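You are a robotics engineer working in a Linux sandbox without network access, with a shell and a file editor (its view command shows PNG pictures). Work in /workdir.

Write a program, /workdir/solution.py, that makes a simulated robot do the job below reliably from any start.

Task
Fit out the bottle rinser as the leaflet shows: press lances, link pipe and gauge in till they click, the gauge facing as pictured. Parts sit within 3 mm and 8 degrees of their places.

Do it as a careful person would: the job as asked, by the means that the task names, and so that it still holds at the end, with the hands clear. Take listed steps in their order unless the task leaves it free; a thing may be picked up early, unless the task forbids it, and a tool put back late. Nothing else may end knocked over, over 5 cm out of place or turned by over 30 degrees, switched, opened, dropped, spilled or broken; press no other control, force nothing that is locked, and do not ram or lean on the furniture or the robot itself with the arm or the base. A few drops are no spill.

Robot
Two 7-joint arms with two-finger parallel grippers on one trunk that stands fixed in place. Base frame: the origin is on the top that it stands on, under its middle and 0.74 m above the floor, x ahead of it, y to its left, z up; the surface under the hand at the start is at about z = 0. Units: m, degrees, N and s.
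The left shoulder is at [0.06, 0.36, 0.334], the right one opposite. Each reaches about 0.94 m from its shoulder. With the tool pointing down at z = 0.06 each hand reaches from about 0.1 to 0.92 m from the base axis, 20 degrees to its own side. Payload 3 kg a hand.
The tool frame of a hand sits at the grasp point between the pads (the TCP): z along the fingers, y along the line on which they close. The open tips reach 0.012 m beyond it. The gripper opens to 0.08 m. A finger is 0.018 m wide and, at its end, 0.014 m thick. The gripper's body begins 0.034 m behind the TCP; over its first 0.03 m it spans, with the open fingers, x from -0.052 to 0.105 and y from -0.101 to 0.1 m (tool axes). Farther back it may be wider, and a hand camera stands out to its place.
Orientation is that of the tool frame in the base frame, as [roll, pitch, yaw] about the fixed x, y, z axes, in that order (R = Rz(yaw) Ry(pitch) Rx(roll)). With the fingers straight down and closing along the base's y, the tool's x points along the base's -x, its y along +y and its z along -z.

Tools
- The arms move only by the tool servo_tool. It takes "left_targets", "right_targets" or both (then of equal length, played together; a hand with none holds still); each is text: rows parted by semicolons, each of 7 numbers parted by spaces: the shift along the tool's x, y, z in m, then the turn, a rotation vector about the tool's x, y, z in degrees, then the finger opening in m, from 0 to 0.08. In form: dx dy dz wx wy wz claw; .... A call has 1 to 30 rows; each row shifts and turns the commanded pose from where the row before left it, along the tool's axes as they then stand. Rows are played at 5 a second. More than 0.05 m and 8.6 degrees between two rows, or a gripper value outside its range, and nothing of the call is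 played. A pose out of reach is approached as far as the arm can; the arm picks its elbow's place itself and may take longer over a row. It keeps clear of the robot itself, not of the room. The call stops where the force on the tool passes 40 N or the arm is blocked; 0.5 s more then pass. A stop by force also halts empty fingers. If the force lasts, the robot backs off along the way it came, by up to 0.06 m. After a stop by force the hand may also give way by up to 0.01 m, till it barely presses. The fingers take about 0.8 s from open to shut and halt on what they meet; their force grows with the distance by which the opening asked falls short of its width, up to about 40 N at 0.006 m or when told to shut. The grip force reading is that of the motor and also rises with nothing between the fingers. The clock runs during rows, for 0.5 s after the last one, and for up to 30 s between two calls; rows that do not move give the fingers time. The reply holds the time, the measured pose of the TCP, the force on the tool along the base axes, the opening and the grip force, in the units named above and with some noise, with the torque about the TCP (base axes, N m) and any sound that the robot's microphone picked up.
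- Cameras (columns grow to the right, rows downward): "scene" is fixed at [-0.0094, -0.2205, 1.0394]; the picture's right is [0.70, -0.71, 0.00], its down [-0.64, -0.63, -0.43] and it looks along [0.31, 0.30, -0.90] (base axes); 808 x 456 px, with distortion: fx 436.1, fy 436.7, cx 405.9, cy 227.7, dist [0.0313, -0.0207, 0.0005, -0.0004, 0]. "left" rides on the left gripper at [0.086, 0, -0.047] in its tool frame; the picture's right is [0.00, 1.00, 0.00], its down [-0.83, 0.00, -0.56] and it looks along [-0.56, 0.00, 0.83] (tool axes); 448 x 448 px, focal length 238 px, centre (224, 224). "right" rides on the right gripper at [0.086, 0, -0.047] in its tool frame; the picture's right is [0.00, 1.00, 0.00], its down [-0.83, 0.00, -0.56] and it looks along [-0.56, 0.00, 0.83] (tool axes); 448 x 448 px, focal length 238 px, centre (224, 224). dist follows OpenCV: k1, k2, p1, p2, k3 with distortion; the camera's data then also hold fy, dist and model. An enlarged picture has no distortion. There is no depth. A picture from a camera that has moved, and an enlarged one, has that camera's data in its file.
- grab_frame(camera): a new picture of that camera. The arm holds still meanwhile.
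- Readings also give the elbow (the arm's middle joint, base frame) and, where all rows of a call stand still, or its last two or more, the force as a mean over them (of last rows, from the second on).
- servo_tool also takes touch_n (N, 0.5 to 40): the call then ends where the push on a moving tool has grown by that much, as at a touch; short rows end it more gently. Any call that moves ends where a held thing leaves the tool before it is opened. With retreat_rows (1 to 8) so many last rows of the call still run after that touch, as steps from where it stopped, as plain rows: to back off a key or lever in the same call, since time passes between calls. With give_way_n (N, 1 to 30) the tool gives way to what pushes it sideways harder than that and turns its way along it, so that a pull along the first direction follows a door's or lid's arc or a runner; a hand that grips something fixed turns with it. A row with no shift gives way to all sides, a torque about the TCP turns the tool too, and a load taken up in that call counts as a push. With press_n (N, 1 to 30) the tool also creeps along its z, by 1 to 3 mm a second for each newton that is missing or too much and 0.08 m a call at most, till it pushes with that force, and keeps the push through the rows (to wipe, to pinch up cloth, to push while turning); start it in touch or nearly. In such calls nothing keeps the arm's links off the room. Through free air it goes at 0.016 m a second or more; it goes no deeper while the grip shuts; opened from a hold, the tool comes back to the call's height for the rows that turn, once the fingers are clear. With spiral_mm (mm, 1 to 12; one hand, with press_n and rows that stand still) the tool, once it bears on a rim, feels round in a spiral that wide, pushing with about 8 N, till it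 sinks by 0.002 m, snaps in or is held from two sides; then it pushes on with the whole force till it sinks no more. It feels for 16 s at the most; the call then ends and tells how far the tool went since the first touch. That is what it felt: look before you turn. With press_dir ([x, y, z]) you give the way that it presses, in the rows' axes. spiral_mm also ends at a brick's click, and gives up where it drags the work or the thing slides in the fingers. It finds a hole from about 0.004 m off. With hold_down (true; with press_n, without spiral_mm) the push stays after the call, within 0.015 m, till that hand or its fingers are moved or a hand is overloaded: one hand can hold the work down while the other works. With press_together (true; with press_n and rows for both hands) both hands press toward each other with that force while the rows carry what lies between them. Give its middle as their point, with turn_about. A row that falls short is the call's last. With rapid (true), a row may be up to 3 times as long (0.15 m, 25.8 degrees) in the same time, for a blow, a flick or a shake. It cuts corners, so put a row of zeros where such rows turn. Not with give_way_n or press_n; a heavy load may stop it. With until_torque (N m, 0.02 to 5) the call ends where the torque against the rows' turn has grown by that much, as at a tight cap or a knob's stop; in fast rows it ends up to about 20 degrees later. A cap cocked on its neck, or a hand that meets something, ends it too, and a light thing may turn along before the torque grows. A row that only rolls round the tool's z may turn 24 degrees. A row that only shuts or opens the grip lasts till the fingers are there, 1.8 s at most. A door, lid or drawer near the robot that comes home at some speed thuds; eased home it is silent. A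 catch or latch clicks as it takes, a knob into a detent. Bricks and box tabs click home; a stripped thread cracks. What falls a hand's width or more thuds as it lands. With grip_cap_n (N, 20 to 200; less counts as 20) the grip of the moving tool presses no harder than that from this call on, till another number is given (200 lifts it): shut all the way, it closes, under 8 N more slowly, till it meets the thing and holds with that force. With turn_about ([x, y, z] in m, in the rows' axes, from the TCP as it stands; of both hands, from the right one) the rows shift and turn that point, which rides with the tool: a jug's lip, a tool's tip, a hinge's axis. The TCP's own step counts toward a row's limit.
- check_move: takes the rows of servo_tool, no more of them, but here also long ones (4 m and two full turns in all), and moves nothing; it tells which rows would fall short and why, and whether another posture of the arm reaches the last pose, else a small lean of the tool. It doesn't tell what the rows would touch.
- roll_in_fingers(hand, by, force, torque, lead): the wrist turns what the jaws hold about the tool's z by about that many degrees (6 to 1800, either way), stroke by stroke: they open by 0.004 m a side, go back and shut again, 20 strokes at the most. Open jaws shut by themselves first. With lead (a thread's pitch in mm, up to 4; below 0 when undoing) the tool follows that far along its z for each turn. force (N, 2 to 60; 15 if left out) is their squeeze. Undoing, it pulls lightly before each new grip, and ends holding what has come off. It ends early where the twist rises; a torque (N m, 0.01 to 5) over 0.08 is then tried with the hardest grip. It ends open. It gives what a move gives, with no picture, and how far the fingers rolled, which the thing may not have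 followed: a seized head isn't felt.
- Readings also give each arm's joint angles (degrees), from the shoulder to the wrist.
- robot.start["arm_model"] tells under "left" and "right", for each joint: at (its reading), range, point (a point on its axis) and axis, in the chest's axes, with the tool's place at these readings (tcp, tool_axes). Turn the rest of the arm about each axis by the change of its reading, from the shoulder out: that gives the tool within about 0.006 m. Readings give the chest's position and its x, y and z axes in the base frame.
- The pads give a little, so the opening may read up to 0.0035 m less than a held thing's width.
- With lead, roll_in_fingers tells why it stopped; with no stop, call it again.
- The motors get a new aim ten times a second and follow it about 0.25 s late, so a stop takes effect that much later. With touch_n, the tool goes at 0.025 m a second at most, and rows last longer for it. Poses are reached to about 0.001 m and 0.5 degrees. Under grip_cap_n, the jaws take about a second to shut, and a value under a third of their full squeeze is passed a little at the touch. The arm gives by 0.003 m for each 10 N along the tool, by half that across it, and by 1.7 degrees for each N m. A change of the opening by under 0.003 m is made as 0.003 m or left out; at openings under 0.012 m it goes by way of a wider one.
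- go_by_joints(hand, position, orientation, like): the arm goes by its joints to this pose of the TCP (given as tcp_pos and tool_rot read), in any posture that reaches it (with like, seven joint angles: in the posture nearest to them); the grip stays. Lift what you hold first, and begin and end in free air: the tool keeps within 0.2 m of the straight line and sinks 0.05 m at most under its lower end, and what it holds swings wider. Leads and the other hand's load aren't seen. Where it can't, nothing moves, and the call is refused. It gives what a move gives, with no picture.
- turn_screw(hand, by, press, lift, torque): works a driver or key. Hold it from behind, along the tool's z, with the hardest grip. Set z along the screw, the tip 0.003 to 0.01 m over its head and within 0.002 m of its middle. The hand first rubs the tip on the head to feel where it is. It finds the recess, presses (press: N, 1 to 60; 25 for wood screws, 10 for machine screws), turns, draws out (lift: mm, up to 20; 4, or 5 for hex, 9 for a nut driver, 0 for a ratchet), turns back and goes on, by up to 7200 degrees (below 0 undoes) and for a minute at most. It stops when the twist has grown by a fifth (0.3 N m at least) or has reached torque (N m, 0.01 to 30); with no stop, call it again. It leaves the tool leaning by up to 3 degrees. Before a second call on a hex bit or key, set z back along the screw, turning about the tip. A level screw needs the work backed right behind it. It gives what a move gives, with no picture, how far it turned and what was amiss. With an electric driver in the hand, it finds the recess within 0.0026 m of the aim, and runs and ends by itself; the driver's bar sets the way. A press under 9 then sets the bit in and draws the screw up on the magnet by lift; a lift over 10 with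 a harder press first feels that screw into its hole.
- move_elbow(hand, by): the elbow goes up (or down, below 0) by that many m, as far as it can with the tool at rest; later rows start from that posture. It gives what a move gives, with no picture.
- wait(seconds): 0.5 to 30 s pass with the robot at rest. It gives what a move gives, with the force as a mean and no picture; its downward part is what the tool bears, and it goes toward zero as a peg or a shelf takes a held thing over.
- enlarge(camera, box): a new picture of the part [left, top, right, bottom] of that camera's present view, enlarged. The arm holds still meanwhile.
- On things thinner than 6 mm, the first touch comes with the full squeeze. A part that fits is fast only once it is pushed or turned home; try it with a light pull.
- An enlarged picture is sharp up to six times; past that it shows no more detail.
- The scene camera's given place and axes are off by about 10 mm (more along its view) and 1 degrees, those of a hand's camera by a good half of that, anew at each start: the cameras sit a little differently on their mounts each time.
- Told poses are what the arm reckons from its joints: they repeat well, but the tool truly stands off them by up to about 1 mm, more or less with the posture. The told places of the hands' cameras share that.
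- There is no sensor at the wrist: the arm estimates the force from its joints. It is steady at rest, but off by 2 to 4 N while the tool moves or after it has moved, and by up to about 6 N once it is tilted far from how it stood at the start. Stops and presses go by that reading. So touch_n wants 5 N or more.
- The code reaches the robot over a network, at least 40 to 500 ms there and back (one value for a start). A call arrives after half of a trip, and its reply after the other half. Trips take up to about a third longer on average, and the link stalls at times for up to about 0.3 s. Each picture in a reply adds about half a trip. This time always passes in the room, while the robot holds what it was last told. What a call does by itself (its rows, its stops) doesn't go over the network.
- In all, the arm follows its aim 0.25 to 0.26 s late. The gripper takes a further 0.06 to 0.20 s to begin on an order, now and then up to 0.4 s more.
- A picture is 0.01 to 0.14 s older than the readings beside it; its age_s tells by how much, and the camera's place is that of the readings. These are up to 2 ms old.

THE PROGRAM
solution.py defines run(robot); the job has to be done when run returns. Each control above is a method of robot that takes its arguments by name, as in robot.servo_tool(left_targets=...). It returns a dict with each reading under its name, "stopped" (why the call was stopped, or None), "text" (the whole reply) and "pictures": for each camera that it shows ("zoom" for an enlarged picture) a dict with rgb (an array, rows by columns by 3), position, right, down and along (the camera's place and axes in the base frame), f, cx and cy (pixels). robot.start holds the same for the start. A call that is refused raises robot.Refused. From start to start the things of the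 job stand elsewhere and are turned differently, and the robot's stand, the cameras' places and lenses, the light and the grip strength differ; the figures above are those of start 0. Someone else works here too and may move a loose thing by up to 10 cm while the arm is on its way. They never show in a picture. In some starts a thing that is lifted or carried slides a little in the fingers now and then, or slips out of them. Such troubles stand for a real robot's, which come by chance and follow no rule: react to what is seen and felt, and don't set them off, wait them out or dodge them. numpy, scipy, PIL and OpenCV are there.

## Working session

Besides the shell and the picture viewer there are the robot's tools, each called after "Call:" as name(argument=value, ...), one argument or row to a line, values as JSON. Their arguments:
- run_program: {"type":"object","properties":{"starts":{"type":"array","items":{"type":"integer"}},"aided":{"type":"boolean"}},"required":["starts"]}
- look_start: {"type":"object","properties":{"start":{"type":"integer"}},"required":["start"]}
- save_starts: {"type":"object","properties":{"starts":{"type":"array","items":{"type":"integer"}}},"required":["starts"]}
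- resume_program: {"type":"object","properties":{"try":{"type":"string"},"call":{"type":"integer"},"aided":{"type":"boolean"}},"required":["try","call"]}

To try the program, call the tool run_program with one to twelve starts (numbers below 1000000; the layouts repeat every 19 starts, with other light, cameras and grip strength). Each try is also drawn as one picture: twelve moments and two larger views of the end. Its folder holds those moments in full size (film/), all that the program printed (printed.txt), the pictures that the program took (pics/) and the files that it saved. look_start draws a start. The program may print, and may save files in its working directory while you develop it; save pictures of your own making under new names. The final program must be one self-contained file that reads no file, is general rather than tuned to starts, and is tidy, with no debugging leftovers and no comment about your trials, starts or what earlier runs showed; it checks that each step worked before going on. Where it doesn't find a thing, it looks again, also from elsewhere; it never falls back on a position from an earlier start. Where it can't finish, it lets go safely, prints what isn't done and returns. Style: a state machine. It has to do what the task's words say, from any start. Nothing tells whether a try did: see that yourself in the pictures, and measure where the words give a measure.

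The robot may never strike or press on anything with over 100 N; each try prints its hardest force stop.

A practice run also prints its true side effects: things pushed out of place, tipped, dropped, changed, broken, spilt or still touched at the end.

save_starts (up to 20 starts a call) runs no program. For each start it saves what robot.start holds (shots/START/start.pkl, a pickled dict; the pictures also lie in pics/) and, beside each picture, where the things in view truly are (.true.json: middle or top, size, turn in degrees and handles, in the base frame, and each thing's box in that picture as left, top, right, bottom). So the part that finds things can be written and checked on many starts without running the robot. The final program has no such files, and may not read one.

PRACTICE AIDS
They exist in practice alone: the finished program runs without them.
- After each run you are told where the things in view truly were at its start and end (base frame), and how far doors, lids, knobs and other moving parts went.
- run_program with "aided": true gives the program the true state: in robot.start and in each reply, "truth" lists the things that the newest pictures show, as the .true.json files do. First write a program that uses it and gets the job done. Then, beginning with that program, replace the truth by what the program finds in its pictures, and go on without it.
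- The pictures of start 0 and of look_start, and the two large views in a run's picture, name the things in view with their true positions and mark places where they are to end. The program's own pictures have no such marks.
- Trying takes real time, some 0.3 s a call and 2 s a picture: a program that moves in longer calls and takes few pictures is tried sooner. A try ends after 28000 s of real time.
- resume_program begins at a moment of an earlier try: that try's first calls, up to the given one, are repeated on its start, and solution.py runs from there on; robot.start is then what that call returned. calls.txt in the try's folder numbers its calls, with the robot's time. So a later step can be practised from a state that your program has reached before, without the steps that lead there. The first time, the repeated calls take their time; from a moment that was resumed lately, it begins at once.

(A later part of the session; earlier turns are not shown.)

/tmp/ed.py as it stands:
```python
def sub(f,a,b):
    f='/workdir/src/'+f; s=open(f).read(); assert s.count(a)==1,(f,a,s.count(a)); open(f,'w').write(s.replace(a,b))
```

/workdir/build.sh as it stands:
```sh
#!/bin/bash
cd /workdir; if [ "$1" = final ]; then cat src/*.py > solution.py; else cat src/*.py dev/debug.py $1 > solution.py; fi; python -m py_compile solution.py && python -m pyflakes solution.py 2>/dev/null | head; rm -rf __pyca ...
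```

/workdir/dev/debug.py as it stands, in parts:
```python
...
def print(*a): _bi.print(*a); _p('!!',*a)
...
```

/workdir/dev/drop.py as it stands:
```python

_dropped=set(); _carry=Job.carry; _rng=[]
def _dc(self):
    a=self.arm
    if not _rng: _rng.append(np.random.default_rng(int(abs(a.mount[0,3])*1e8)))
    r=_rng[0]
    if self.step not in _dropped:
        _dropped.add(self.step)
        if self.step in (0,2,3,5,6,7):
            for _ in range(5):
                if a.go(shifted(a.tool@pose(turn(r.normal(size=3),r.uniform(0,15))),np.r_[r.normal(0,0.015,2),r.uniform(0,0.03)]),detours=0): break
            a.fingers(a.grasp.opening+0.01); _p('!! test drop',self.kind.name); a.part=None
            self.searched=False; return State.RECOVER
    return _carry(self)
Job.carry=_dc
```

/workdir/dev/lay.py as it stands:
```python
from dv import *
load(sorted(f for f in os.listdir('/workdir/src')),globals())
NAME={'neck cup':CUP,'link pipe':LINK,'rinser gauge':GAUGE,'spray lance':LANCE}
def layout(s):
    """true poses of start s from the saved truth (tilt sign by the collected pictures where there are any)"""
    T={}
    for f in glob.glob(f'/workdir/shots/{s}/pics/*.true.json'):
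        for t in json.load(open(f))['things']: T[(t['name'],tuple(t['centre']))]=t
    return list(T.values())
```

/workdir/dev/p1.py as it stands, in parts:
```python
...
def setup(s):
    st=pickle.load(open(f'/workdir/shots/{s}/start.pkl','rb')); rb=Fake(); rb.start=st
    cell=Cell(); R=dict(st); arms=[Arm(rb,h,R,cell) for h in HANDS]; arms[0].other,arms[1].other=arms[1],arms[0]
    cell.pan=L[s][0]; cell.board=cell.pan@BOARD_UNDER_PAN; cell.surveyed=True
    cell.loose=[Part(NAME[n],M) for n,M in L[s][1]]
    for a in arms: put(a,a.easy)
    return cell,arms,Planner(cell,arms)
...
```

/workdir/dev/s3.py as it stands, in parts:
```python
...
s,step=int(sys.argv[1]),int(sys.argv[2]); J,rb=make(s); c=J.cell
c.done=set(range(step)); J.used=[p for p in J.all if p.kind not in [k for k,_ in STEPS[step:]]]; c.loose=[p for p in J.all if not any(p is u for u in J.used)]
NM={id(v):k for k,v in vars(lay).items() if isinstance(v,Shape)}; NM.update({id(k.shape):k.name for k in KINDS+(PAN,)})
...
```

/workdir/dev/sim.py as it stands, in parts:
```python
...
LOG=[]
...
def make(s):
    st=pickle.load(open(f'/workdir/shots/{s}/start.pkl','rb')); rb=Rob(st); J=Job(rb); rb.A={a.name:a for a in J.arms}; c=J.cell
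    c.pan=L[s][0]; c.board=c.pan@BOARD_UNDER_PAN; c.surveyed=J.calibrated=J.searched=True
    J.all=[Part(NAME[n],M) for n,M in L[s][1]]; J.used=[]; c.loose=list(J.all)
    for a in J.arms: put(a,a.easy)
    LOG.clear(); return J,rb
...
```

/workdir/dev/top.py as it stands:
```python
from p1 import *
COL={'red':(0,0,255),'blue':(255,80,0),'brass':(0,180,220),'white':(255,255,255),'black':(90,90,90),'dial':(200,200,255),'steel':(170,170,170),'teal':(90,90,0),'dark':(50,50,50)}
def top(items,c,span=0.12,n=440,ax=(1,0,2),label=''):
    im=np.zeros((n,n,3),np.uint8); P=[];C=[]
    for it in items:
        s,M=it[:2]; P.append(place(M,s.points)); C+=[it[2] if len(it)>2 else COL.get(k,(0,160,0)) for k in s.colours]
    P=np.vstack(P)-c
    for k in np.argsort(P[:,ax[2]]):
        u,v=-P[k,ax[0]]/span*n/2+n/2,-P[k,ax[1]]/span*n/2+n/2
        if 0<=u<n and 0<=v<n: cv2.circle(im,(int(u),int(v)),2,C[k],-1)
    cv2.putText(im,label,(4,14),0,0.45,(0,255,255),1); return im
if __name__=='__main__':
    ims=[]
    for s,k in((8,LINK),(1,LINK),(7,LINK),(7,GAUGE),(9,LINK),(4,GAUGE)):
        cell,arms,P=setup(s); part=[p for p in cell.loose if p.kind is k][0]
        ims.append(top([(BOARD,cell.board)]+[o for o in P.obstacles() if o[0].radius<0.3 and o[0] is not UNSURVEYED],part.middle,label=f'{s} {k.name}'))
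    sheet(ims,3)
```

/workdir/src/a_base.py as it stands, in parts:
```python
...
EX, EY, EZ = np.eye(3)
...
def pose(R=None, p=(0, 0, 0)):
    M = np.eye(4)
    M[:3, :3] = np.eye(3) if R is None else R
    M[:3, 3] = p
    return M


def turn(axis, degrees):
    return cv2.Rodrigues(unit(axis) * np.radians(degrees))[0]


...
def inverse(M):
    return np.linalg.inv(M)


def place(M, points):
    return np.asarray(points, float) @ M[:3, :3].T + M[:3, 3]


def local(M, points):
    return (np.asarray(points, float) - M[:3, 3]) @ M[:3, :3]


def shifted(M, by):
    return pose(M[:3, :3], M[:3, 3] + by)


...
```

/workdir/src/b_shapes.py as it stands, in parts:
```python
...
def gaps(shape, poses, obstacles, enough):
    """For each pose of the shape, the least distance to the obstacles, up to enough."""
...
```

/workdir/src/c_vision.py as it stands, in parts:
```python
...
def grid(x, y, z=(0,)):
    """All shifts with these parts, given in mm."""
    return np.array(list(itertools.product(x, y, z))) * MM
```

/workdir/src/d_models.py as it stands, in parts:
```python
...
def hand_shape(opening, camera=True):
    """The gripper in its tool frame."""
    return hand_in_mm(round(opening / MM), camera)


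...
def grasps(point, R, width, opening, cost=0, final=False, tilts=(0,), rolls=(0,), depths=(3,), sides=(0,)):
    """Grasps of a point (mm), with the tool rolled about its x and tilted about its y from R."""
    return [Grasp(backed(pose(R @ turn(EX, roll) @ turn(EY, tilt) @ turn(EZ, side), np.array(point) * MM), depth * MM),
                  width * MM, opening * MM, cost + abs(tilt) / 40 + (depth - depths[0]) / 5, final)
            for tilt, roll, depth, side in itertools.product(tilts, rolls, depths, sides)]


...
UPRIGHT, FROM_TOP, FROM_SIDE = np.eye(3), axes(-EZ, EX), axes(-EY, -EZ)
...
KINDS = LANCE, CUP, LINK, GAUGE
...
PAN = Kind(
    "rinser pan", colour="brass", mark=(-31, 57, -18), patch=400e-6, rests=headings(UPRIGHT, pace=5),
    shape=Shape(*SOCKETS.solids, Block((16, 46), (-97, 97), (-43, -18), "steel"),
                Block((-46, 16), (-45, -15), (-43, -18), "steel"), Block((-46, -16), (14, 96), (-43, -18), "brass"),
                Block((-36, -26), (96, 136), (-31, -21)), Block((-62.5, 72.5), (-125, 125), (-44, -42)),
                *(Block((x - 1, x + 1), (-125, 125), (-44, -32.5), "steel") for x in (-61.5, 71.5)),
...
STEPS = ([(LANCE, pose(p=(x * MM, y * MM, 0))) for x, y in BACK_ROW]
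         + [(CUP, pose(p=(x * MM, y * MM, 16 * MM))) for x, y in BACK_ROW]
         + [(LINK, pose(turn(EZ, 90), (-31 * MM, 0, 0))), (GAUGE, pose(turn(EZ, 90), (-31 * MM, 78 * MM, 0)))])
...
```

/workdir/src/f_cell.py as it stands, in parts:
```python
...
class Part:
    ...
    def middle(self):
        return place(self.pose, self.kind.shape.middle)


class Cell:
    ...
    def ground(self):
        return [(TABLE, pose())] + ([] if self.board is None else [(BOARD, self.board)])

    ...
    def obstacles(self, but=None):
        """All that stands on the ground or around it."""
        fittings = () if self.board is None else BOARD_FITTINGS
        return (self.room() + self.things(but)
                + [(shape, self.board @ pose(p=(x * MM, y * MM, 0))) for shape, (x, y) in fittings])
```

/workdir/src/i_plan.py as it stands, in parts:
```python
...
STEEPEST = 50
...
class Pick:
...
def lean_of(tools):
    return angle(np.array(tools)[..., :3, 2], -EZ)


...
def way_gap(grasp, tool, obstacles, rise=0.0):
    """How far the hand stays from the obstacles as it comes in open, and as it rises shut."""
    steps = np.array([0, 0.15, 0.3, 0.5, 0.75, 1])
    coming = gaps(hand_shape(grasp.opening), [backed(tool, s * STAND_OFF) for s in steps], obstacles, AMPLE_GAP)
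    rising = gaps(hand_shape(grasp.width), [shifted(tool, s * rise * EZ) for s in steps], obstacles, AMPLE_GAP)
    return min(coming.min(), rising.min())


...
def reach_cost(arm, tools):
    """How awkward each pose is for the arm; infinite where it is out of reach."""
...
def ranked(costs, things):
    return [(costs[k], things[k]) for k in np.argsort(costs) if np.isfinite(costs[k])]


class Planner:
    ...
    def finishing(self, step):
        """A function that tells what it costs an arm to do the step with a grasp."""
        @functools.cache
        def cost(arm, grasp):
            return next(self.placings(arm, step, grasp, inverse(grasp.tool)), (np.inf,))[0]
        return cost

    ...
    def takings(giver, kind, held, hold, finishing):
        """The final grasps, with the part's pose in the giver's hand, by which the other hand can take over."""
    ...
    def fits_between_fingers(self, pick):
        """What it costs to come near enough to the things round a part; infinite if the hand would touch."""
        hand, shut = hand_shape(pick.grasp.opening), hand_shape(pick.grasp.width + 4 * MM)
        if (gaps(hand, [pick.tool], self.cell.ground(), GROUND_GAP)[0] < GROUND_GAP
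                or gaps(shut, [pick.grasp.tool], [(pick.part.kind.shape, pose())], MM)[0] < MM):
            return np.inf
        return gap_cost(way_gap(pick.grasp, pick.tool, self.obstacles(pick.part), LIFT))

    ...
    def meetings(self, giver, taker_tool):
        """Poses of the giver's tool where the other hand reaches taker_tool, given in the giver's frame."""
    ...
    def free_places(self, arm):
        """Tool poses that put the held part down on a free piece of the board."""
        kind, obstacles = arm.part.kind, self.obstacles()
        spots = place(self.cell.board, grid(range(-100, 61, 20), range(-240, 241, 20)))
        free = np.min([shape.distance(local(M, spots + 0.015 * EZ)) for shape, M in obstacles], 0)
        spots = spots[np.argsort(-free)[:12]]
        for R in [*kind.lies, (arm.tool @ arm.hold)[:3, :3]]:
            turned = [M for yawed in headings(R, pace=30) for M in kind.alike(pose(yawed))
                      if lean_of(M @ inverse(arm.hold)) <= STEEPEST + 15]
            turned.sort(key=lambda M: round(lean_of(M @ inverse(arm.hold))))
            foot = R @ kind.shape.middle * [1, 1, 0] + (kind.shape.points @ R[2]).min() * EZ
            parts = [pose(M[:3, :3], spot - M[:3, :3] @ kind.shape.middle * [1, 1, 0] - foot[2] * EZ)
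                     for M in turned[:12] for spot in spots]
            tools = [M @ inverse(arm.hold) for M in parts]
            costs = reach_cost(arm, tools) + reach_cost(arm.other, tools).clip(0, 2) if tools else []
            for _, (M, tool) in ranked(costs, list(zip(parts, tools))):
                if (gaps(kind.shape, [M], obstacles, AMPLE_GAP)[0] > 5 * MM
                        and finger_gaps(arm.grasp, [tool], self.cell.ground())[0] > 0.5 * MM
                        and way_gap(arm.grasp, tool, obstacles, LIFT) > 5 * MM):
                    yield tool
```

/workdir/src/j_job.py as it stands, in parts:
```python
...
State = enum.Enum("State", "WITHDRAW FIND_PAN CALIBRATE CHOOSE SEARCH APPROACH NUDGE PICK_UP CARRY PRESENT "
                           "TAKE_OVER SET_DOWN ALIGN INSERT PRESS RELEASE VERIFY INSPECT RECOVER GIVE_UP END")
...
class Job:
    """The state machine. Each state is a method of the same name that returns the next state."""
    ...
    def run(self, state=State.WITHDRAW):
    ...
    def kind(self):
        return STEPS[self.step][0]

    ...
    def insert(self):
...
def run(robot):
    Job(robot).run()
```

```bash
cd /workdir/dev; cat >> lay.py <<'EOF'
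def true_sheet(s):
    T=[t for t in layout(s) if 'leaflet' in t['name']]; t=min(T,key=lambda t:abs(t['centre'][1]))
    p=np.array(t['centre'])-0.0965*(turn(EZ,t['yaw']+90)@EX); p[2]=0
    return pose(turn(EZ,t['yaw'])@turn(EX,54),p)
EOF
sed -i 's/cell.surveyed=True$/cell.surveyed=True; cell.sheet=true_sheet(s)/' p1.py; sed -i 's/c.surveyed=J.calibrated=J.searched=True/c.surveyed=J.calibrated=J.searched=True; c.sheet=true_sheet(s)/' sim.py
cat > s4.py <<'EOF'
from sim import *
import p8
# one step from an odd resting pose
ODD={'rim':(7,turn(EY,68)),'rim2':(7,turn(EY,-68)),'linkup':(6,UPRIGHT),'cupdown':(4,turn(EX,180)),'cupside':(4,turn(EX,64))}
for name in sys.argv[1].split(','):
  for seed in range(int(sys.argv[2])):
    step,R=ODD[name]; rng=np.random.default_rng(seed); s=int(rng.integers(19)); J,rb=make(s); c=J.cell; k=STEPS[step][0]
    c.done=set(range(8))-{step}; part=[p for p in J.all if p.kind is k][0]; J.all=[part]; c.loose=[part]; obs=J.planner.obstacles(part)
    while 1:
        Q=turn(EZ,rng.uniform(0,360))@R; M=pose(Q,part.middle+np.r_[rng.normal(0,.04,2),0]-Q@k.shape.middle); pts=place(M,k.shape.points)
        M=shifted(M,(0.0102*np.any(np.all(np.abs(local(c.board,pts)[:,:2])<[.14,.28],1))-pts[:,2].min())*EZ); cc=local(c.pan,place(M,k.shape.middle))
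        if gaps(k.shape,[M],obs,0.01)[0]>0.002 and not(-.0625<cc[0]<.0725 and abs(cc[1])<.125): break
    part.pose=M; t=time.time(); lay.MOST_STATES=25
    Job.nudge=lambda s:(LOG.append('NUDGE'),State.END)[1]
    J.run(State.CHOOSE); builtins.print(name,seed,s,' '.join(LOG)[:250],'%.0fs'%(time.time()-t),flush=True)
EOF
export OMP_NUM_THREADS=1; python -c "
from lay import *
for s in range(19): print(s,(true_sheet(s)[:3,3]*1000).round(),[round(t['yaw']) for t in layout(s) if 'leaflet' in t['name']])"; (timeout 500 python s4.py rim,rim2,linkup 5 > /tmp/a.txt 2>&1 &  timeout 500 python s4.py cupdown,cupside 6 > /tmp/b.txt 2>&1; wait); cat /tmp/a.txt /tmp/b.txt
```

```text
0 [475.  16.   0.] [-92]
1 [471. -39.   0.] [-88]
2 [ 522. -115.    0.] [-92]
3 [529.  25.   0.] [-91]
4 [ 524. -132.    0.] [-91]
5 [516.  84.   0.] [-92]
6 [524.   0.   0.] [-90]
7 [471. 108.   0.] [-94]
8 [526.  85.   0.] [-91]
9 [535.  61.   0.] [-91]
10 [522.  16.   0.] [-94]
11 [420. -59.   0.] [-88]
12 [536.   2.   0.] [-90]
13 [528.  27.   0.] [-92]
14 [520. -46.   0.] [-87]
15 [517. -15.   0.] [-88]
16 [529. -17.   0.] [-92]
17 [532. -13.   0.] [-91]
18 [476. -24.   0.] [-92]
rim 0 16 7r(w16 l22) meet[0.33, -0.12, 0.2] 5s
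rim 1 8 7l(w16 l22) meet[0.33, 0.12, 0.2] 4s
rim 2 15 7r(w16 l22) meet[0.4, -0.12, 0.2] 3s
rim 3 15 7r(w16 l22) meet[0.33, 0.12, 0.2] 5s
rim 4 13 7r(w16 l22) meet[0.4, -0.12, 0.2] 3s
rim2 0 16 7r(w22 l38) nomeet SETDOWN 7r(w22 l38) nomeet SETDOWN 7r(w22 l38) nomeet SETDOWN 7r(w22 l38) nomeet SETDOWN 7r(w22 l38) !!Not fitted: 1 x gauge. 9s
rim2 1 8 7r(w16 l22) meet[0.4, -0.12, 0.2] 5s
rim2 2 15 7r(w16 l22) meet[0.4, -0.12, 0.2] 4s
rim2 3 15 7r(w22 l2) nomeet SETDOWN 7l(w16 l22) meet[0.33, 0.12, 0.2] 6s
rim2 4 13 7l(w22 l38) nomeet SETDOWN 7l(w22 l38) nomeet SETDOWN 7l(w22 l38) nomeet SETDOWN 7l(w22 l38) nomeet SETDOWN 7l(w22 l38) !!Not fitted: 1 x gauge. 8s
linkup 0 16 6r(w14 l25) 3s
linkup 1 8 6r(w14 l25) 2s
Traceback (most recent call last):
  File "/workdir/dev/s4.py", line 15, in <module>
    J.run(State.CHOOSE); builtins.print(name,seed,s,' '.join(LOG)[:250],'%.0fs'%(time.time()-t),flush=True)
    ~~~~~^^^^^^^^^^^^^^
  File "j_job.py", line 30, in run
  File "/workdir/dev/sim.py", line 38, in g
    if n=='approach': LOG.append('%d%s%s'%(s.step,s.arm.name[0],'' if s.pick.grasp.final and lean_of(s.pick.tool)<1 else '(w%d l%d)'%(s.pick.grasp.width*1000,lean_of(s.pick.tool))))
                                                                      ^^^^^^^^^^^^
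AttributeError: 'NoneType' object has no attribute 'grasp'
cupdown 0 16 4r(w20 l0) meet[0.4, 0.12, 0.2] 10s
cupdown 1 8 4r(w20 l0) meet[0.4, -0.12, 0.2] 9s
cupdown 2 15 4r(w50 l0) meet[0.4, -0.12, 0.2] 9s
cupdown 3 15 4r(w20 l0) meet[0.4, 0.12, 0.2] 10s
cupdown 4 13 4r(w50 l0) meet[0.4, -0.12, 0.2] 10s
cupdown 5 12 4r(w50 l0) meet[0.4, -0.12, 0.2] 9s
cupside 0 16 4r(w50 l1) approach:24s nomeet SETDOWN 4r(w50 l34) 32s
cupside 1 8 4r(w50 l34) 5s
cupside 2 15 4r(w50 l35) 6s
cupside 3 15 4r(w50 l1) approach:25s nomeet SETDOWN 4r(w50 l34) 33s
Traceback (most recent call last):
  File "/workdir/dev/s4.py", line 15, in <module>
    J.run(State.CHOOSE); builtins.print(name,seed,s,' '.join(LOG)[:250],'%.0fs'%(time.time()-t),flush=True)
    ~~~~~^^^^^^^^^^^^^^
  File "j_job.py", line 30, in run
  File "/workdir/dev/sim.py", line 38, in g
    if n=='approach': LOG.append('%d%s%s'%(s.step,s.arm.name[0],'' if s.pick.grasp.final and lean_of(s.pick.tool)<1 else '(w%d l%d)'%(s.pick.grasp.width*1000,lean_of(s.pick.tool))))
                                                                      ^^^^^^^^^^^^
AttributeError: 'NoneType' object has no attribute 'grasp'
```

```bash
cd /workdir/dev; sed -i "s/if n=='approach': LOG/if n=='approach' and r is State.PICK_UP: LOG/" sim.py; export OMP_NUM_THREADS=1; cat > /tmp/t.py <<'EOF'
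import sys; sys.path.insert(0,'/workdir/dev'); sys.argv=['x','rim2','1']
from sim import *
ap=Job.approach
def a2(s):
    P=s.planner; part=s.cell.loose[0]; k=part.kind; builtins.print('pose',part.middle.round(3),part.pose[:3,:3].round(2).tolist())
    for g in k.grasps:
        T=part.pose@g.tool
        if g.width==0.016 and lean_of(T)<=STEEPEST:
            pk=Pick(s.arms[1],part,part.pose,g); fin=P.finishing(7)
            builtins.print(k.grasps.index(g),'lean %d'%lean_of(T),P.fits_between_fingers(pk),[reach_cost(a,[T])[0].round(1) for a in s.arms],[len(list(P.takings(a,k,g,inverse(g.tool),fin))) for a in s.arms])
    return ap(s)
Job.approach=a2
exec(open('/workdir/dev/s4.py').read().replace('MOST_STATES=25','MOST_STATES=8'))
EOF
python /tmp/t.py
```

```text
pose [0.28  0.021 0.029] [[0.15, 0.92, -0.37], [-0.34, 0.4, 0.85], [0.93, 0.0, 0.37]]
906 lean 22 inf [np.float64(0.8), np.float64(0.8)] [3, 1]
907 lean 22 inf [np.float64(0.3), np.float64(0.8)] [1, 0]
908 lean 22 inf [np.float64(0.8), np.float64(0.8)] [3, 1]
909 lean 22 inf [np.float64(0.3), np.float64(0.8)] [1, 0]
910 lean 42 inf [np.float64(0.9), np.float64(1.7)] [4, 2]
911 lean 42 inf [np.float64(0.4), np.float64(1.3)] [2, 0]
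912 lean 42 inf [np.float64(0.9), np.float64(1.7)] [4, 2]
913 lean 42 inf [np.float64(0.4), np.float64(1.3)] [2, 0]
914 lean 2 inf [np.float64(0.7), np.float64(0.4)] [1, 0]
915 lean 2 inf [np.float64(0.3), np.float64(0.5)] [0, 0]
916 lean 2 inf [np.float64(0.7), np.float64(0.4)] [1, 0]
917 lean 2 inf [np.float64(0.3), np.float64(0.6)] [0, 0]
922 lean 18 inf [np.float64(1.3), np.float64(0.4)] [0, 0]
923 lean 18 inf [np.float64(0.8), np.float64(0.9)] [0, 0]
924 lean 18 inf [np.float64(1.3), np.float64(0.4)] [0, 0]
925 lean 18 inf [np.float64(0.8), np.float64(0.9)] [0, 0]
pose [ 0.251 -0.22   0.029] [[-0.34, 0.4, 0.85], [-0.15, -0.92, 0.37], [0.93, 0.0, 0.37]]
906 lean 22 inf [np.float64(inf), np.float64(inf)] [3, 1]
907 lean 22 inf [np.float64(inf), np.float64(inf)] [1, 0]
908 lean 22 inf [np.float64(inf), np.float64(inf)] [3, 1]
909 lean 22 inf [np.float64(inf), np.float64(inf)] [1, 0]
910 lean 42 inf [np.float64(inf), np.float64(inf)] [4, 2]
911 lean 42 inf [np.float64(inf), np.float64(inf)] [2, 0]
912 lean 42 inf [np.float64(inf), np.float64(inf)] [4, 2]
913 lean 42 inf [np.float64(inf), np.float64(inf)] [2, 0]
914 lean 2 inf [np.float64(0.7), np.float64(inf)] [1, 0]
915 lean 2 inf [np.float64(0.7), np.float64(inf)] [0, 0]
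916 lean 2 inf [np.float64(0.7), np.float64(inf)] [1, 0]
917 lean 2 inf [np.float64(0.7), np.float64(inf)] [0, 0]
922 lean 18 inf [np.float64(0.7), np.float64(inf)] [0, 0]
923 lean 18 inf [np.float64(0.8), np.float64(inf)] [0, 0]
924 lean 18 inf [np.float64(0.7), np.float64(inf)] [0, 0]
925 lean 18 inf [np.float64(0.8), np.float64(inf)] [0, 0]
rim2 0 16 7r(w22 l38) nomeet SETDOWN 7r(w22 l38) SETDOWN !!Not fitted: 1 x gauge. 20s
```

```bash
cd /workdir; cat > /tmp/e2.py <<'EOF'
from ed import sub
sub('i_plan.py','''        """Tool poses that put the held part down on a free piece of the board."""
''','''        """Tool poses that put the held part down on a free piece of the board, other ones each time."""
''')
sub('i_plan.py','''        spots = spots[np.argsort(-free)[:12]]
''','''        spots = spots[np.argsort(-free * arm.chance.uniform(0.6, 1, len(free)))[:12]]
''')
sub('i_plan.py','''            tools = [M @ inverse(arm.hold) for M in parts]
            costs = reach_cost(arm, tools) + reach_cost(arm.other, tools).clip(0, 2) if tools else []
            for _, (M, tool) in ranked(costs, list(zip(parts, tools))):
''','''            if not parts:
                continue
            tools = parts @ inverse(arm.hold)
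            costs = reach_cost(arm, tools) + reach_cost(arm.other, tools).clip(0, 2) + arm.chance.random(len(tools))
            for _, (M, tool) in ranked(costs, list(zip(parts, tools))):
''')
EOF
PYTHONPATH=/tmp python /tmp/e2.py; cd dev; sed -i 's/MOST_STATES=25/MOST_STATES=45/' s4.py; export OMP_NUM_THREADS=1; (timeout 550 python s4.py rim2,linkup 8 > /tmp/a.txt 2>&1 &  timeout 550 python s4.py cupside 10 > /tmp/b.txt 2>&1; wait); cat /tmp/a.txt /tmp/b.txt
```

```text
rim2 0 16 7r(w22 l38) nomeet SETDOWN 7r(w22 l38) nomeet SETDOWN 7r(w22 l38) nomeet SETDOWN 7r(w22 l38) nomeet SETDOWN 7r(w22 l38) nomeet SETDOWN 7r(w22 l38) nomeet SETDOWN 7r(w22 l38) nomeet SETDOWN 7r(w22 l38) SETDOWN !!Not fitted: 1 x gauge. 11s
rim2 1 8 7r(w16 l22) meet[0.4, -0.12, 0.2] 4s
rim2 2 15 7r(w16 l22) meet[0.4, -0.12, 0.2] 3s
rim2 3 15 7r(w22 l2) nomeet SETDOWN 7l(w16 l22) meet[0.33, 0.12, 0.2] 4s
rim2 4 13 7l(w22 l38) nomeet SETDOWN 7l(w22 l38) nomeet SETDOWN 7l(w22 l38) nomeet SETDOWN 7l(w22 l38) nomeet SETDOWN 7l(w22 l38) nomeet SETDOWN 7l(w22 l38) nomeet SETDOWN 7l(w22 l38) nomeet SETDOWN 7l(w22 l38) SETDOWN !!Not fitted: 1 x gauge. 10s
rim2 5 12 7l(w16 l22) meet[0.33, 0.12, 0.2] 2s
rim2 6 8 7l(w22 l38) nomeet SETDOWN 7l(w22 l38) nomeet SETDOWN 7l(w22 l38) nomeet SETDOWN 7l(w16 l22) meet[0.33, 0.12, 0.2] 7s
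rim2 7 17 7l(w16 l22) meet[0.33, 0.12, 0.2] 2s
linkup 0 16 6r(w14 l25) 2s
linkup 1 8 6r(w14 l25) 2s
linkup 2 15 NUDGE 1s
linkup 3 15 6l(w14 l25) 2s
linkup 4 13 6l(w14 l25) 2s
linkup 5 12 6r(w14 l25) 2s
linkup 6 8 6r(w14 l35) 2s
linkup 7 17 6l(w14 l25) 2s
cupside 0 16 4r(w50 l1) approach:18s nomeet SETDOWN 4l(w50 l35) 25s
cupside 1 8 4r(w50 l34) 4s
cupside 2 15 4r(w50 l35) 5s
cupside 3 15 4r(w50 l1) approach:20s nomeet SETDOWN 4r(w50 l1) approach:17s nomeet SETDOWN 4r(w50 l34) 47s
cupside 4 13 NUDGE 4s
cupside 5 12 4r(w50 l29) approach:18s nomeet SETDOWN 4r(w50 l26) approach:19s nomeet SETDOWN 4l(w50 l35) approach:13s 60s
cupside 6 8 4r(w50 l22) approach:18s nomeet SETDOWN 4r(w50 l34) 25s
cupside 7 17 4l(w50 l35) 5s
cupside 8 13 4r(w50 l35) 4s
cupside 9 8 4l(w50 l34) 4s
```

```bash
cd /workdir/dev; export OMP_NUM_THREADS=1; cat > /tmp/t.py <<'EOF'
import sys; sys.path.insert(0,'/workdir/dev'); sys.argv=['x','rim2','1']
from sim import *
ap=Job.approach
NM={id(v):k for k,v in vars(lay).items() if isinstance(v,Shape)}; NM.update({id(k.shape):k.name for k in KINDS+(PAN,)})
def a2(s):
    P=s.planner; part=s.cell.loose[0]; k=part.kind; builtins.print('pose',part.middle.round(3),local(s.cell.board,part.middle).round(3),part.pose[:2,2].round(2))
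    for i in (906,908,909,910,912,914,916):
        g=k.grasps[i]; T=part.pose@g.tool
        w=min((round(1000*gaps(hand_shape(g.opening),[T],[o],0.01)[0],1),NM[id(o[0])]) for o in s.cell.ground()+P.obstacles(part))
        builtins.print(i,'lean %d'%lean_of(T),w,gaps(hand_shape(g.width+0.004),[g.tool],[(k.shape,pose())],0.005),[reach_cost(a,[T])[0].round(1) for a in s.arms])
    return ap(s)
Job.approach=a2
exec(open('/workdir/dev/s4.py').read().replace('MOST_STATES=45','MOST_STATES=18'))
EOF
python /tmp/t.py
```

```text
pose [0.28  0.021 0.029] [-0.071  0.021  0.019] [-0.37  0.85]
906 lean 22 (np.float64(-19.9), 'link pipe') [0.0011] [np.float64(0.8), np.float64(0.8)]
908 lean 22 (np.float64(-19.9), 'link pipe') [0.0011] [np.float64(0.8), np.float64(0.8)]
909 lean 22 (np.float64(-19.9), 'link pipe') [0.0011] [np.float64(0.3), np.float64(0.8)]
910 lean 42 (np.float64(-20.0), 'link pipe') [-0.0002] [np.float64(0.9), np.float64(1.7)]
912 lean 42 (np.float64(-20.0), 'link pipe') [0.0008] [np.float64(0.9), np.float64(1.7)]
914 lean 2 (np.float64(-20.0), 'link pipe') [-0.0004] [np.float64(0.7), np.float64(0.4)]
916 lean 2 (np.float64(-20.0), 'link pipe') [-0.0004] [np.float64(0.7), np.float64(0.4)]
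pose [ 0.251 -0.24   0.029] [-0.1   -0.24   0.019] [0.85 0.37]
906 lean 22 (np.float64(-28.8), 'COLUMN') [0.0011] [np.float64(inf), np.float64(inf)]
908 lean 22 (np.float64(-29.8), 'COLUMN') [0.0011] [np.float64(inf), np.float64(inf)]
909 lean 22 (np.float64(-15.5), 'COLUMN') [0.0011] [np.float64(inf), np.float64(inf)]
910 lean 42 (np.float64(-40.8), 'COLUMN') [-0.0002] [np.float64(inf), np.float64(inf)]
912 lean 42 (np.float64(-42.8), 'COLUMN') [0.0008] [np.float64(inf), np.float64(inf)]
914 lean 2 (np.float64(-6.8), 'COLUMN') [-0.0004] [np.float64(0.7), np.float64(inf)]
916 lean 2 (np.float64(-6.8), 'COLUMN') [-0.0004] [np.float64(0.7), np.float64(inf)]
pose [ 0.251 -0.24   0.029] [-0.1   -0.24   0.019] [0.85 0.37]
906 lean 22 (np.float64(-28.8), 'COLUMN') [0.0011] [np.float64(inf), np.float64(inf)]
908 lean 22 (np.float64(-29.8), 'COLUMN') [0.0011] [np.float64(inf), np.float64(inf)]
909 lean 22 (np.float64(-15.5), 'COLUMN') [0.0011] [np.float64(inf), np.float64(inf)]
910 lean 42 (np.float64(-40.8), 'COLUMN') [-0.0002] [np.float64(inf), np.float64(inf)]
912 lean 42 (np.float64(-42.8), 'COLUMN') [0.0008] [np.float64(inf), np.float64(inf)]
914 lean 2 (np.float64(-6.8), 'COLUMN') [-0.0004] [np.float64(0.7), np.float64(inf)]
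916 lean 2 (np.float64(-6.8), 'COLUMN') [-0.0004] [np.float64(0.7), np.float64(inf)]
rim2 0 16 7r(w22 l38) nomeet SETDOWN 7r(w22 l38) nomeet SETDOWN 7r(w22 l38) nomeet SETDOWN !!Not fitted: 1 x gauge. 6s
```

```bash
cd /workdir; cat > /tmp/e2.py <<'EOF'
from ed import sub
sub('i_plan.py','''        spots = spots[np.argsort(-free * arm.chance.uniform(0.6, 1, len(free)))[:12]]
''','''        spots = spots[np.argsort(-free.clip(None, 0.045) * arm.chance.uniform(0.8, 1, len(free)))[:12]]
''')
sub('i_plan.py','grid(range(-100, 61, 20), range(-240, 241, 20))','grid(range(-90, 61, 15), range(-210, 211, 15))')
EOF
PYTHONPATH=/tmp python /tmp/e2.py; cd dev; export OMP_NUM_THREADS=1; (timeout 550 python s4.py rim2 12 > /tmp/a.txt 2>&1 &  timeout 550 python s4.py cupside 8 > /tmp/b.txt 2>&1; wait); cat /tmp/a.txt /tmp/b.txt
```

```text
rim2 0 16 7r(w22 l38) nomeet SETDOWN 7r(w22 l38) nomeet SETDOWN 7r(w22 l38) nomeet SETDOWN 7l(w16 l22) meet[0.33, 0.12, 0.2] 11s
rim2 1 8 7r(w16 l22) meet[0.4, -0.12, 0.2] 4s
rim2 2 15 7r(w16 l22) meet[0.4, -0.12, 0.2] 4s
rim2 3 15 7r(w22 l2) nomeet SETDOWN 7r(w22 l2) nomeet SETDOWN 7r(w16 l22) meet[0.4, -0.12, 0.2] 7s
rim2 4 13 7l(w22 l38) nomeet SETDOWN 7l(w16 l22) meet[0.4, 0.12, 0.2] 5s
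rim2 5 12 7l(w16 l22) meet[0.33, 0.12, 0.2] 2s
rim2 6 8 7l(w22 l38) nomeet SETDOWN 7l(w16 l22) meet[0.33, 0.12, 0.2] 4s
rim2 7 17 7l(w16 l22) meet[0.33, 0.12, 0.2] 3s
rim2 8 13 7r(w16 l22) meet[0.4, -0.12, 0.2] 2s
rim2 9 8 7l(w22 l38) nomeet SETDOWN 7l(w16 l22) meet[0.33, 0.12, 0.2] 5s
rim2 10 14 7r(w16 l22) meet[0.4, -0.12, 0.2] 3s
rim2 11 2 7r(w16 l22) meet[0.4, 0.12, 0.2] 3s
cupside 0 16 4r(w50 l1) approach:20s nomeet SETDOWN 4r(w50 l49) 27s
cupside 1 8 4r(w50 l34) 4s
cupside 2 15 4r(w50 l35) 5s
cupside 3 15 4r(w50 l1) approach:22s nomeet SETDOWN 4r(w50 l1) approach:23s nomeet SETDOWN 4r(w50 l49) 56s
cupside 4 13 NUDGE 5s
cupside 5 12 4r(w50 l29) approach:22s nomeet SETDOWN 4r(w50 l26) approach:21s nomeet SETDOWN 4l(w50 l35) 57s
cupside 6 8 4r(w50 l22) approach:19s nomeet SETDOWN 4r(w50 l34) 27s
cupside 7 17 4l(w50 l35) 5s
```

```bash
cd /workdir/dev; export OMP_NUM_THREADS=1; (timeout 570 python sim.py 0 2 4 6 8 10 12 14 16 18 > /tmp/a.txt 2>&1 &  timeout 570 python sim.py 1 3 5 7 9 11 13 15 17 > /tmp/b.txt 2>&1; wait); cat /tmp/a.txt /tmp/b.txt | cut -c1-330; cd ..; ./build.sh dev/drop.py
```

```text
0 0r 1r 2r 3l 4l 5l 6l(w17 l4) meet[0.4, -0.12, 0.2] 7l(w48 l19) approach:11s meet[0.4, 0.12, 0.2] | swings 14 low 2 36s
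2 0r 1r 2r 3r 4l 5l 6l(w17 l5) nomeet SETDOWN 6l(w17 l4) meet[0.4, 0.12, 0.2] 7r(w16 l0) meet[0.4, 0.12, 0.2] | swings 19 low 10 38s
4 0r 1r 2r 3r 4r 5l(w50 l15) 6l(w14 l25) 7l(w16 l0) meet[0.33, 0.12, 0.2] | swings 7 low 9 28s
6 0r 1r 2r 3r 4l 5l 6r(w70 l5) meet[0.4, -0.12, 0.2] 7l(w16 l0) meet[0.4, 0.12, 0.2] | swings 14 low 16 30s
8 0r 1l 2l(w8 l20) 3l 4l 5l 6r(w70 l4) meet[0.33, -0.12, 0.2] 7l(w16 l1) meet[0.33, -0.12, 0.2] | swings 8 low 10 33s
10 0r 1r 2r 3r 4l 5l 6l(w70 l5) meet[0.4, 0.12, 0.2] 7r(w48 l20) approach:15s meet[0.33, -0.12, 0.2] | swings 20 low 5 43s
12 0r 1r 2r 3r 4r 5l 6r(w17 l11) meet[0.4, -0.12, 0.2] 7r(w16 l0) meet[0.4, -0.12, 0.2] | swings 3 low 16 29s
14 0r 1r 2r 3r 4l 5l 6l(w17 l4) meet[0.4, 0.12, 0.2] 7r(w16 l0) meet[0.4, -0.12, 0.2] | swings 1 low 14 30s
16 0r 1r 2r 3r 4r 5l 6l(w70 l5) meet[0.4, 0.12, 0.2] 7r(w48 l20) approach:13s meet[0.4, 0.12, 0.2] | swings 5 low 10 39s
18 0r 1r 2r 3r(w50 l15) 4l 5l 6l(w17 l4) meet[0.4, 0.12, 0.2] 7l(w48 l17) meet[0.33, -0.12, 0.2] | swings 4 low 13 31s
1 0r 1r 2r 3r(w50 l15) 4l 5l(w50 l15) 6l(w70 l5) meet[0.33, 0.12, 0.2] 7l(w48 l17) meet[0.4, 0.12, 0.2] | swings 17 low 12 31s
3 0r 1r 2r 3r 4r 5r 6l(w17 l3) meet[0.33, -0.12, 0.2] 7r(w16 l0) meet[0.4, -0.12, 0.2] | swings 10 low 11 32s
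5 0r 1r 2r 3r 4l 5l 6l(w70 l4) meet[0.33, 0.12, 0.2] 7r(w16 l0) meet[0.4, -0.12, 0.2] | swings 17 low 18 30s
7 0r 1r 2r 3r 4l 5l(w50 l15) 6r(w17 l26) meet[0.33, -0.12, 0.2] 7r(w48 l19) nomeet SETDOWN 7l(w16 l0) meet[0.33, 0.0, 0.2] | swings 38 low 4 36s
9 0r 1l 2l(w8 l20) 3l 4l 5l 6l(w70 l10) meet[0.33, 0.12, 0.2] 7r(w16 l0) meet[0.4, -0.12, 0.2] | swings 13 low 12 31s
11 0r 1r 2r 3r(w50 l15) 4l 5l 6l(w17 l8) meet[0.4, 0.12, 0.2] 7r(w16 l0) meet[0.4, -0.12, 0.2] | swings 20 low 3 31s
13 0r 1r 2r 3r 4l 5l 6l(w70 l5) meet[0.4, 0.12, 0.2] 7r(w48 l20) meet[0.33, 0.12, 0.2] | swings 3 low 17 33s
15 0r 1r 2r 3r 4l 5r(w50 l35) 6l(w70 l4) meet[0.4, 0.12, 0.2] 7r(w16 l1) meet[0.4, -0.12, 0.2] | swings 6 low 10 28s
17 0r 1r 2r 3r 4r 5l 6l(w17 l5) meet[0.4, 0.12, 0.2] 7r(w16 l0) meet[0.4, -0.12, 0.2] | swings 4 low 18 32s
```

```bash
cd /workdir/dev; export OMP_NUM_THREADS=1; sed -i 's/^c.done=set(range(step)); J.used/if step: c.done=set(range(step)); J.used/' s3.py; (timeout 570 python s3.py 2 0 > /tmp/a.txt 2>&1 &  timeout 570 python s3.py 7 0 > /tmp/b.txt 2>&1; wait); cat /tmp/a.txt /tmp/b.txt | cut -c1-630
```

```text
['0r', '1r', '2r', '3r', '4l', '5l', '6l(w17 l5)', 'nomeet', 'SETDOWN', '6l(w17 l4)', 'meet[0.4, 0.12, 0.2]', '7r(w16 l0)', 'meet[0.4, 0.12, 0.2]']
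['0r', '1r', '2r', '3r', '4l', '5l(w50 l15)', '6r(w17 l26)', 'meet[0.33, -0.12, 0.2]', '7r(w48 l19)', 'nomeet', 'SETDOWN', '7l(w16 l0)', 'meet[0.33, 0.0, 0.2]']
```

```bash
cd /workdir/dev; export OMP_NUM_THREADS=1; cat > /tmp/t.py <<'EOF'
import sys; sys.path.insert(0,'/workdir/dev')
from sim import *
pr=Job.present
def p2(s):
    g=s.arm; P=s.planner
    for nm,hold in (('nominal',inverse(g.grasp.tool)),('real',g.hold)):
        tk=list(P.takings(g,s.kind,g.grasp,hold,P.finishing(s.step)))
        builtins.print(s.step,nm,(hold[:3,3]*1000).round(1),[(s.kind.grasps.index(gr),round(1000*way_gap(gr,M@gr.tool,[(hand_shape(g.grasp.width),pose())]),1),round(1000*way_gap(g.grasp,pose(),[(hand_shape(gr.width),M@gr.tool)]),1),len(list(P.meetings(g,M@gr.tool)))) for gr,M in tk])
    return pr(s)
Job.present=p2
J,rb=make(int(sys.argv[1])); J.run(State.CHOOSE)
EOF
(python /tmp/t.py 2 > /tmp/a.txt 2>&1 & python /tmp/t.py 7 > /tmp/b.txt 2>&1; wait); cat /tmp/a.txt /tmp/b.txt | sed 's/np.float64//g'
```

```text
6 nominal [  8.  -30.    5.5] []
6 real [  8.  -30.    5.5] []
6 nominal [ -3.  -30.    5.5] [(4, (8.2), (8.2), 36), (3, (8.2), (8.2), 35), (6, (5.5), (5.3), 36), (5, (5.5), (5.3), 35), (2, (10.0), (10.0), 36), (1, (10.0), (10.0), 36)]
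6 real [ -3.  -30.    5.5] [(4, (8.2), (8.2), 36), (3, (8.2), (8.2), 35), (6, (5.4), (5.3), 36), (5, (5.4), (5.3), 35), (2, (10.0), (10.0), 36), (1, (10.0), (10.0), 36)]
7 nominal [0.5 0.  3. ] [(0, (10.0), (10.0), 33), (1, (10.0), (10.0), 33), (4, (10.0), (10.0), 35), (3, (10.0), (10.0), 36)]
7 real [0.5 0.  3. ] [(0, (10.0), (10.0), 33), (1, (10.0), (10.0), 33), (4, (10.0), (10.0), 35), (3, (10.0), (10.0), 36)]
6 nominal [ -4.6 -29.5   9.4] [(3, (6.8), (10.0), 35), (5, (8.0), (8.1), 34)]
6 real [ -4.6 -29.5   9.4] [(3, (6.8), (10.0), 35), (5, (8.0), (8.1), 34)]
7 nominal [-22.6 -24.   18.2] []
7 real [-22.6 -24.   18.2] []
7 nominal [0.5 0.  3. ] [(3, (10.0), (10.0), 33), (0, (10.0), (10.0), 35), (4, (10.0), (10.0), 35), (1, (10.0), (10.0), 35)]
7 real [0.5 0.  3. ] [(3, (10.0), (10.0), 33), (0, (10.0), (10.0), 35), (4, (10.0), (10.0), 35), (1, (10.0), (10.0), 35)]
```

Call:
run_program(
  starts=[6,11,9,16],
  aided=true,
)

```text
start 6: the program ran to its end; ended at 1399 s after 759 calls; force stops 0; side effects: none; picture: runs/022_start6/film.png
truly, at the start (base frame, m): neck cup middle [0.486, -0.16, 0.03], turned 1.0 degrees; neck cup middle [0.345, -0.278, 0.03], turned -42.0 degrees; neck cup middle [0.241, -0.183, 0.03], turned 26.0 degrees; spray lance middle [0.426, 0.175, 0.059], turned -90.0 degrees; spray lance middle [0.356, 0.23, 0.059], turned -90.0 degrees; spray lance middle [0.286, 0.175, 0.059], turned -90.0 degrees; link pipe middle [0.246, 0.171, 0.019], turned 98.0 degrees; rinser gauge middle [0.276, 0.017, 0.021], turned 120.0 degrees; rinser leaflet middle [0.621, 0.0, 0.133], turned -90.0 degrees; rinser pan middle [0.381, 0.006, 0.032], turned -90.0 degrees; teal work board middle [0.351, 0.0, 0.013], turned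 -90.0 degrees
truly, at the end (base frame, m): neck cup middle [0.408, 0.078, 0.09], turned 136.0 degrees; neck cup middle [0.408, 0.001, 0.09], turned -15.0 degrees; neck cup middle [0.407, -0.078, 0.09], turned 55.0 degrees; spray lance middle [0.407, 0.078, 0.085], turned 86.0 degrees; spray lance middle [0.407, 0.0, 0.085], turned -122.0 degrees; spray lance middle [0.407, -0.078, 0.085], turned -136.0 degrees; link pipe middle [0.345, 0.0, 0.064], turned -90.0 degrees; rinser gauge middle [0.345, 0.078, 0.074], turned -90.0 degrees
truly, parts that move: brown sample box left front ear turns from 90 (shut) to 0 (open) degrees: -0 at the start, -0 to -0 on the way, -0 at the end
pick_up: the neck cup isn't where it was
nudge: no hand gets at the neck cup
The rinser is fitted out.

start 11: the program ran to its end; ended at 1276 s after 985 calls; force stops 0; side effects: none; picture: runs/022_start11/film.png
truly, at the start (base frame, m): neck cup middle [0.336, -0.17, 0.03], turned -90.0 degrees; neck cup middle [0.228, -0.262, 0.03], turned -70.0 degrees; neck cup middle [0.135, -0.15, 0.03], turned 16.0 degrees; spray lance middle [0.326, 0.175, 0.059], turned -90.0 degrees; spray lance middle [0.256, 0.23, 0.059], turned -90.0 degrees; spray lance middle [0.186, 0.175, 0.059], turned -90.0 degrees; link pipe middle [0.12, -0.226, 0.015], turned -24.0 degrees; rinser gauge middle [0.125, 0.146, 0.021], turned -57.0 degrees; rinser leaflet middle [0.516, -0.056, 0.133], turned -88.0 degrees; rinser pan middle [0.281, 0.005, 0.032], turned -90.0 degrees; teal work board middle [0.251, 0.0, 0.013], turned -90.0 degrees
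truly, at the end (base frame, m): neck cup middle [0.336, -0.17, 0.03], turned -90.0 degrees; neck cup middle [0.228, -0.262, 0.03], turned -70.0 degrees; neck cup middle [0.135, -0.15, 0.03], turned 16.0 degrees; spray lance middle [0.307, -0.078, 0.085], turned -118.0 degrees; spray lance middle [0.307, 0.0, 0.085], turned -106.0 degrees; spray lance middle [-0.04, 0.224, 0.008], turned 139.0 degrees; link pipe middle [0.12, -0.226, 0.015], turned -24.0 degrees; rinser gauge middle [0.125, 0.145, 0.021], turned -57.0 degrees
search: no lance is in sight
search: no lance is in sight
search: no lance is in sight
search: no lance is in sight
search: no lance is in sight
search: no lance is in sight
search: no lance is in sight
search: no lance is in sight
search: no lance is in sight
search: no lance is in sight
search: no lance is in sight
search: no lance is in sight
search: no lance is in sight
Not fitted: 1 x lance, 3 x neck cup, 1 x link pipe, 1 x gauge.

start 9: the program ran to its end; ended at 922 s after 519 calls; force stops 0; side effects: none; picture: runs/022_start9/film.png
truly, at the start (base frame, m): neck cup middle [0.469, -0.135, 0.03], turned 18.0 degrees; neck cup middle [0.368, -0.205, 0.03], turned 165.0 degrees; neck cup middle [0.28, -0.12, 0.03], turned -90.0 degrees; spray lance middle [0.426, 0.225, 0.059], turned -90.0 degrees; spray lance middle [0.356, 0.28, 0.059], turned -90.0 degrees; spray lance middle [0.286, 0.225, 0.059], turned -90.0 degrees; link pipe middle [0.248, -0.214, 0.017], turned 107.0 degrees; rinser gauge middle [0.241, 0.201, 0.021], turned -131.0 degrees; rinser leaflet middle [0.631, 0.059, 0.133], turned -91.0 degrees; rinser pan middle [0.381, 0.055, 0.032], turned -90.0 degrees
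truly, at the end (base frame, m): neck cup middle [0.407, -0.029, 0.09], turned 27.0 degrees; neck cup middle [0.406, 0.05, 0.09], turned 165.0 degrees; neck cup middle [0.407, 0.128, 0.09], turned -53.0 degrees; spray lance middle [0.407, 0.128, 0.085], turned -166.0 degrees; spray lance middle [0.407, 0.05, 0.085], turned -106.0 degrees; spray lance middle [0.407, -0.028, 0.085], turned -121.0 degrees; link pipe middle [0.345, 0.049, 0.064], turned -90.0 degrees; rinser gauge middle [0.345, 0.128, 0.074], turned -90.0 degrees
The rinser is fitted out.

start 16: the program ran to its end; ended at 2971 s after 1480 calls; force stops 0; side effects: none; picture: runs/022_start16/film.png
truly, at the start (base frame, m): neck cup middle [0.47, -0.206, 0.03], turned 148.0 degrees; neck cup middle [0.408, -0.29, 0.02], turned 157.0 degrees; neck cup middle [0.223, -0.224, 0.03], turned -14.0 degrees; spray lance middle [0.426, 0.175, 0.059], turned -90.0 degrees; spray lance middle [0.356, 0.23, 0.059], turned -90.0 degrees; spray lance middle [0.286, 0.175, 0.059], turned -90.0 degrees; link pipe middle [0.241, -0.034, 0.019], turned -25.0 degrees; rinser gauge middle [0.278, 0.114, 0.021], turned 154.0 degrees; rinser leaflet middle [0.625, -0.02, 0.133], turned -92.0 degrees; rinser pan middle [0.381, 0.005, 0.032], turned -90.0 degrees; teal work board middle [0.351, 0.0, 0.013], turned -90.0 degrees
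truly, at the end (base frame, m): neck cup middle [0.407, -0.078, 0.09], turned 161.0 degrees; neck cup middle [0.407, 0.0, 0.09], turned -161.0 degrees; neck cup middle [0.056, -0.183, 0.018], turned 86.0 degrees; spray lance middle [0.407, -0.078, 0.085], turned -123.0 degrees; spray lance middle [0.407, 0.078, 0.085], turned -111.0 degrees; spray lance middle [0.407, 0.0, 0.085], turned -121.0 degrees; link pipe middle [0.241, -0.034, 0.019], turned -25.0 degrees; rinser gauge middle [0.279, 0.114, 0.021], turned 154.0 degrees
approach: go_by_joints was refused: it found no way there; nothing moved
search: no neck cup is in sight
search: no neck cup is in sight
search: no neck cup is in sight
nudge: no hand gets at the neck cup
search: no neck cup is in sight
search: no neck cup is in sight
search: no neck cup is in sight
search: no neck cup is in sight
nudge: no hand gets at the neck cup
pick_up: the neck cup isn't where it was
nudge: no hand gets at the neck cup
pick_up: the neck cup isn't where it was
Not fitted: 1 x neck cup, 1 x link pipe, 1 x gauge.
```

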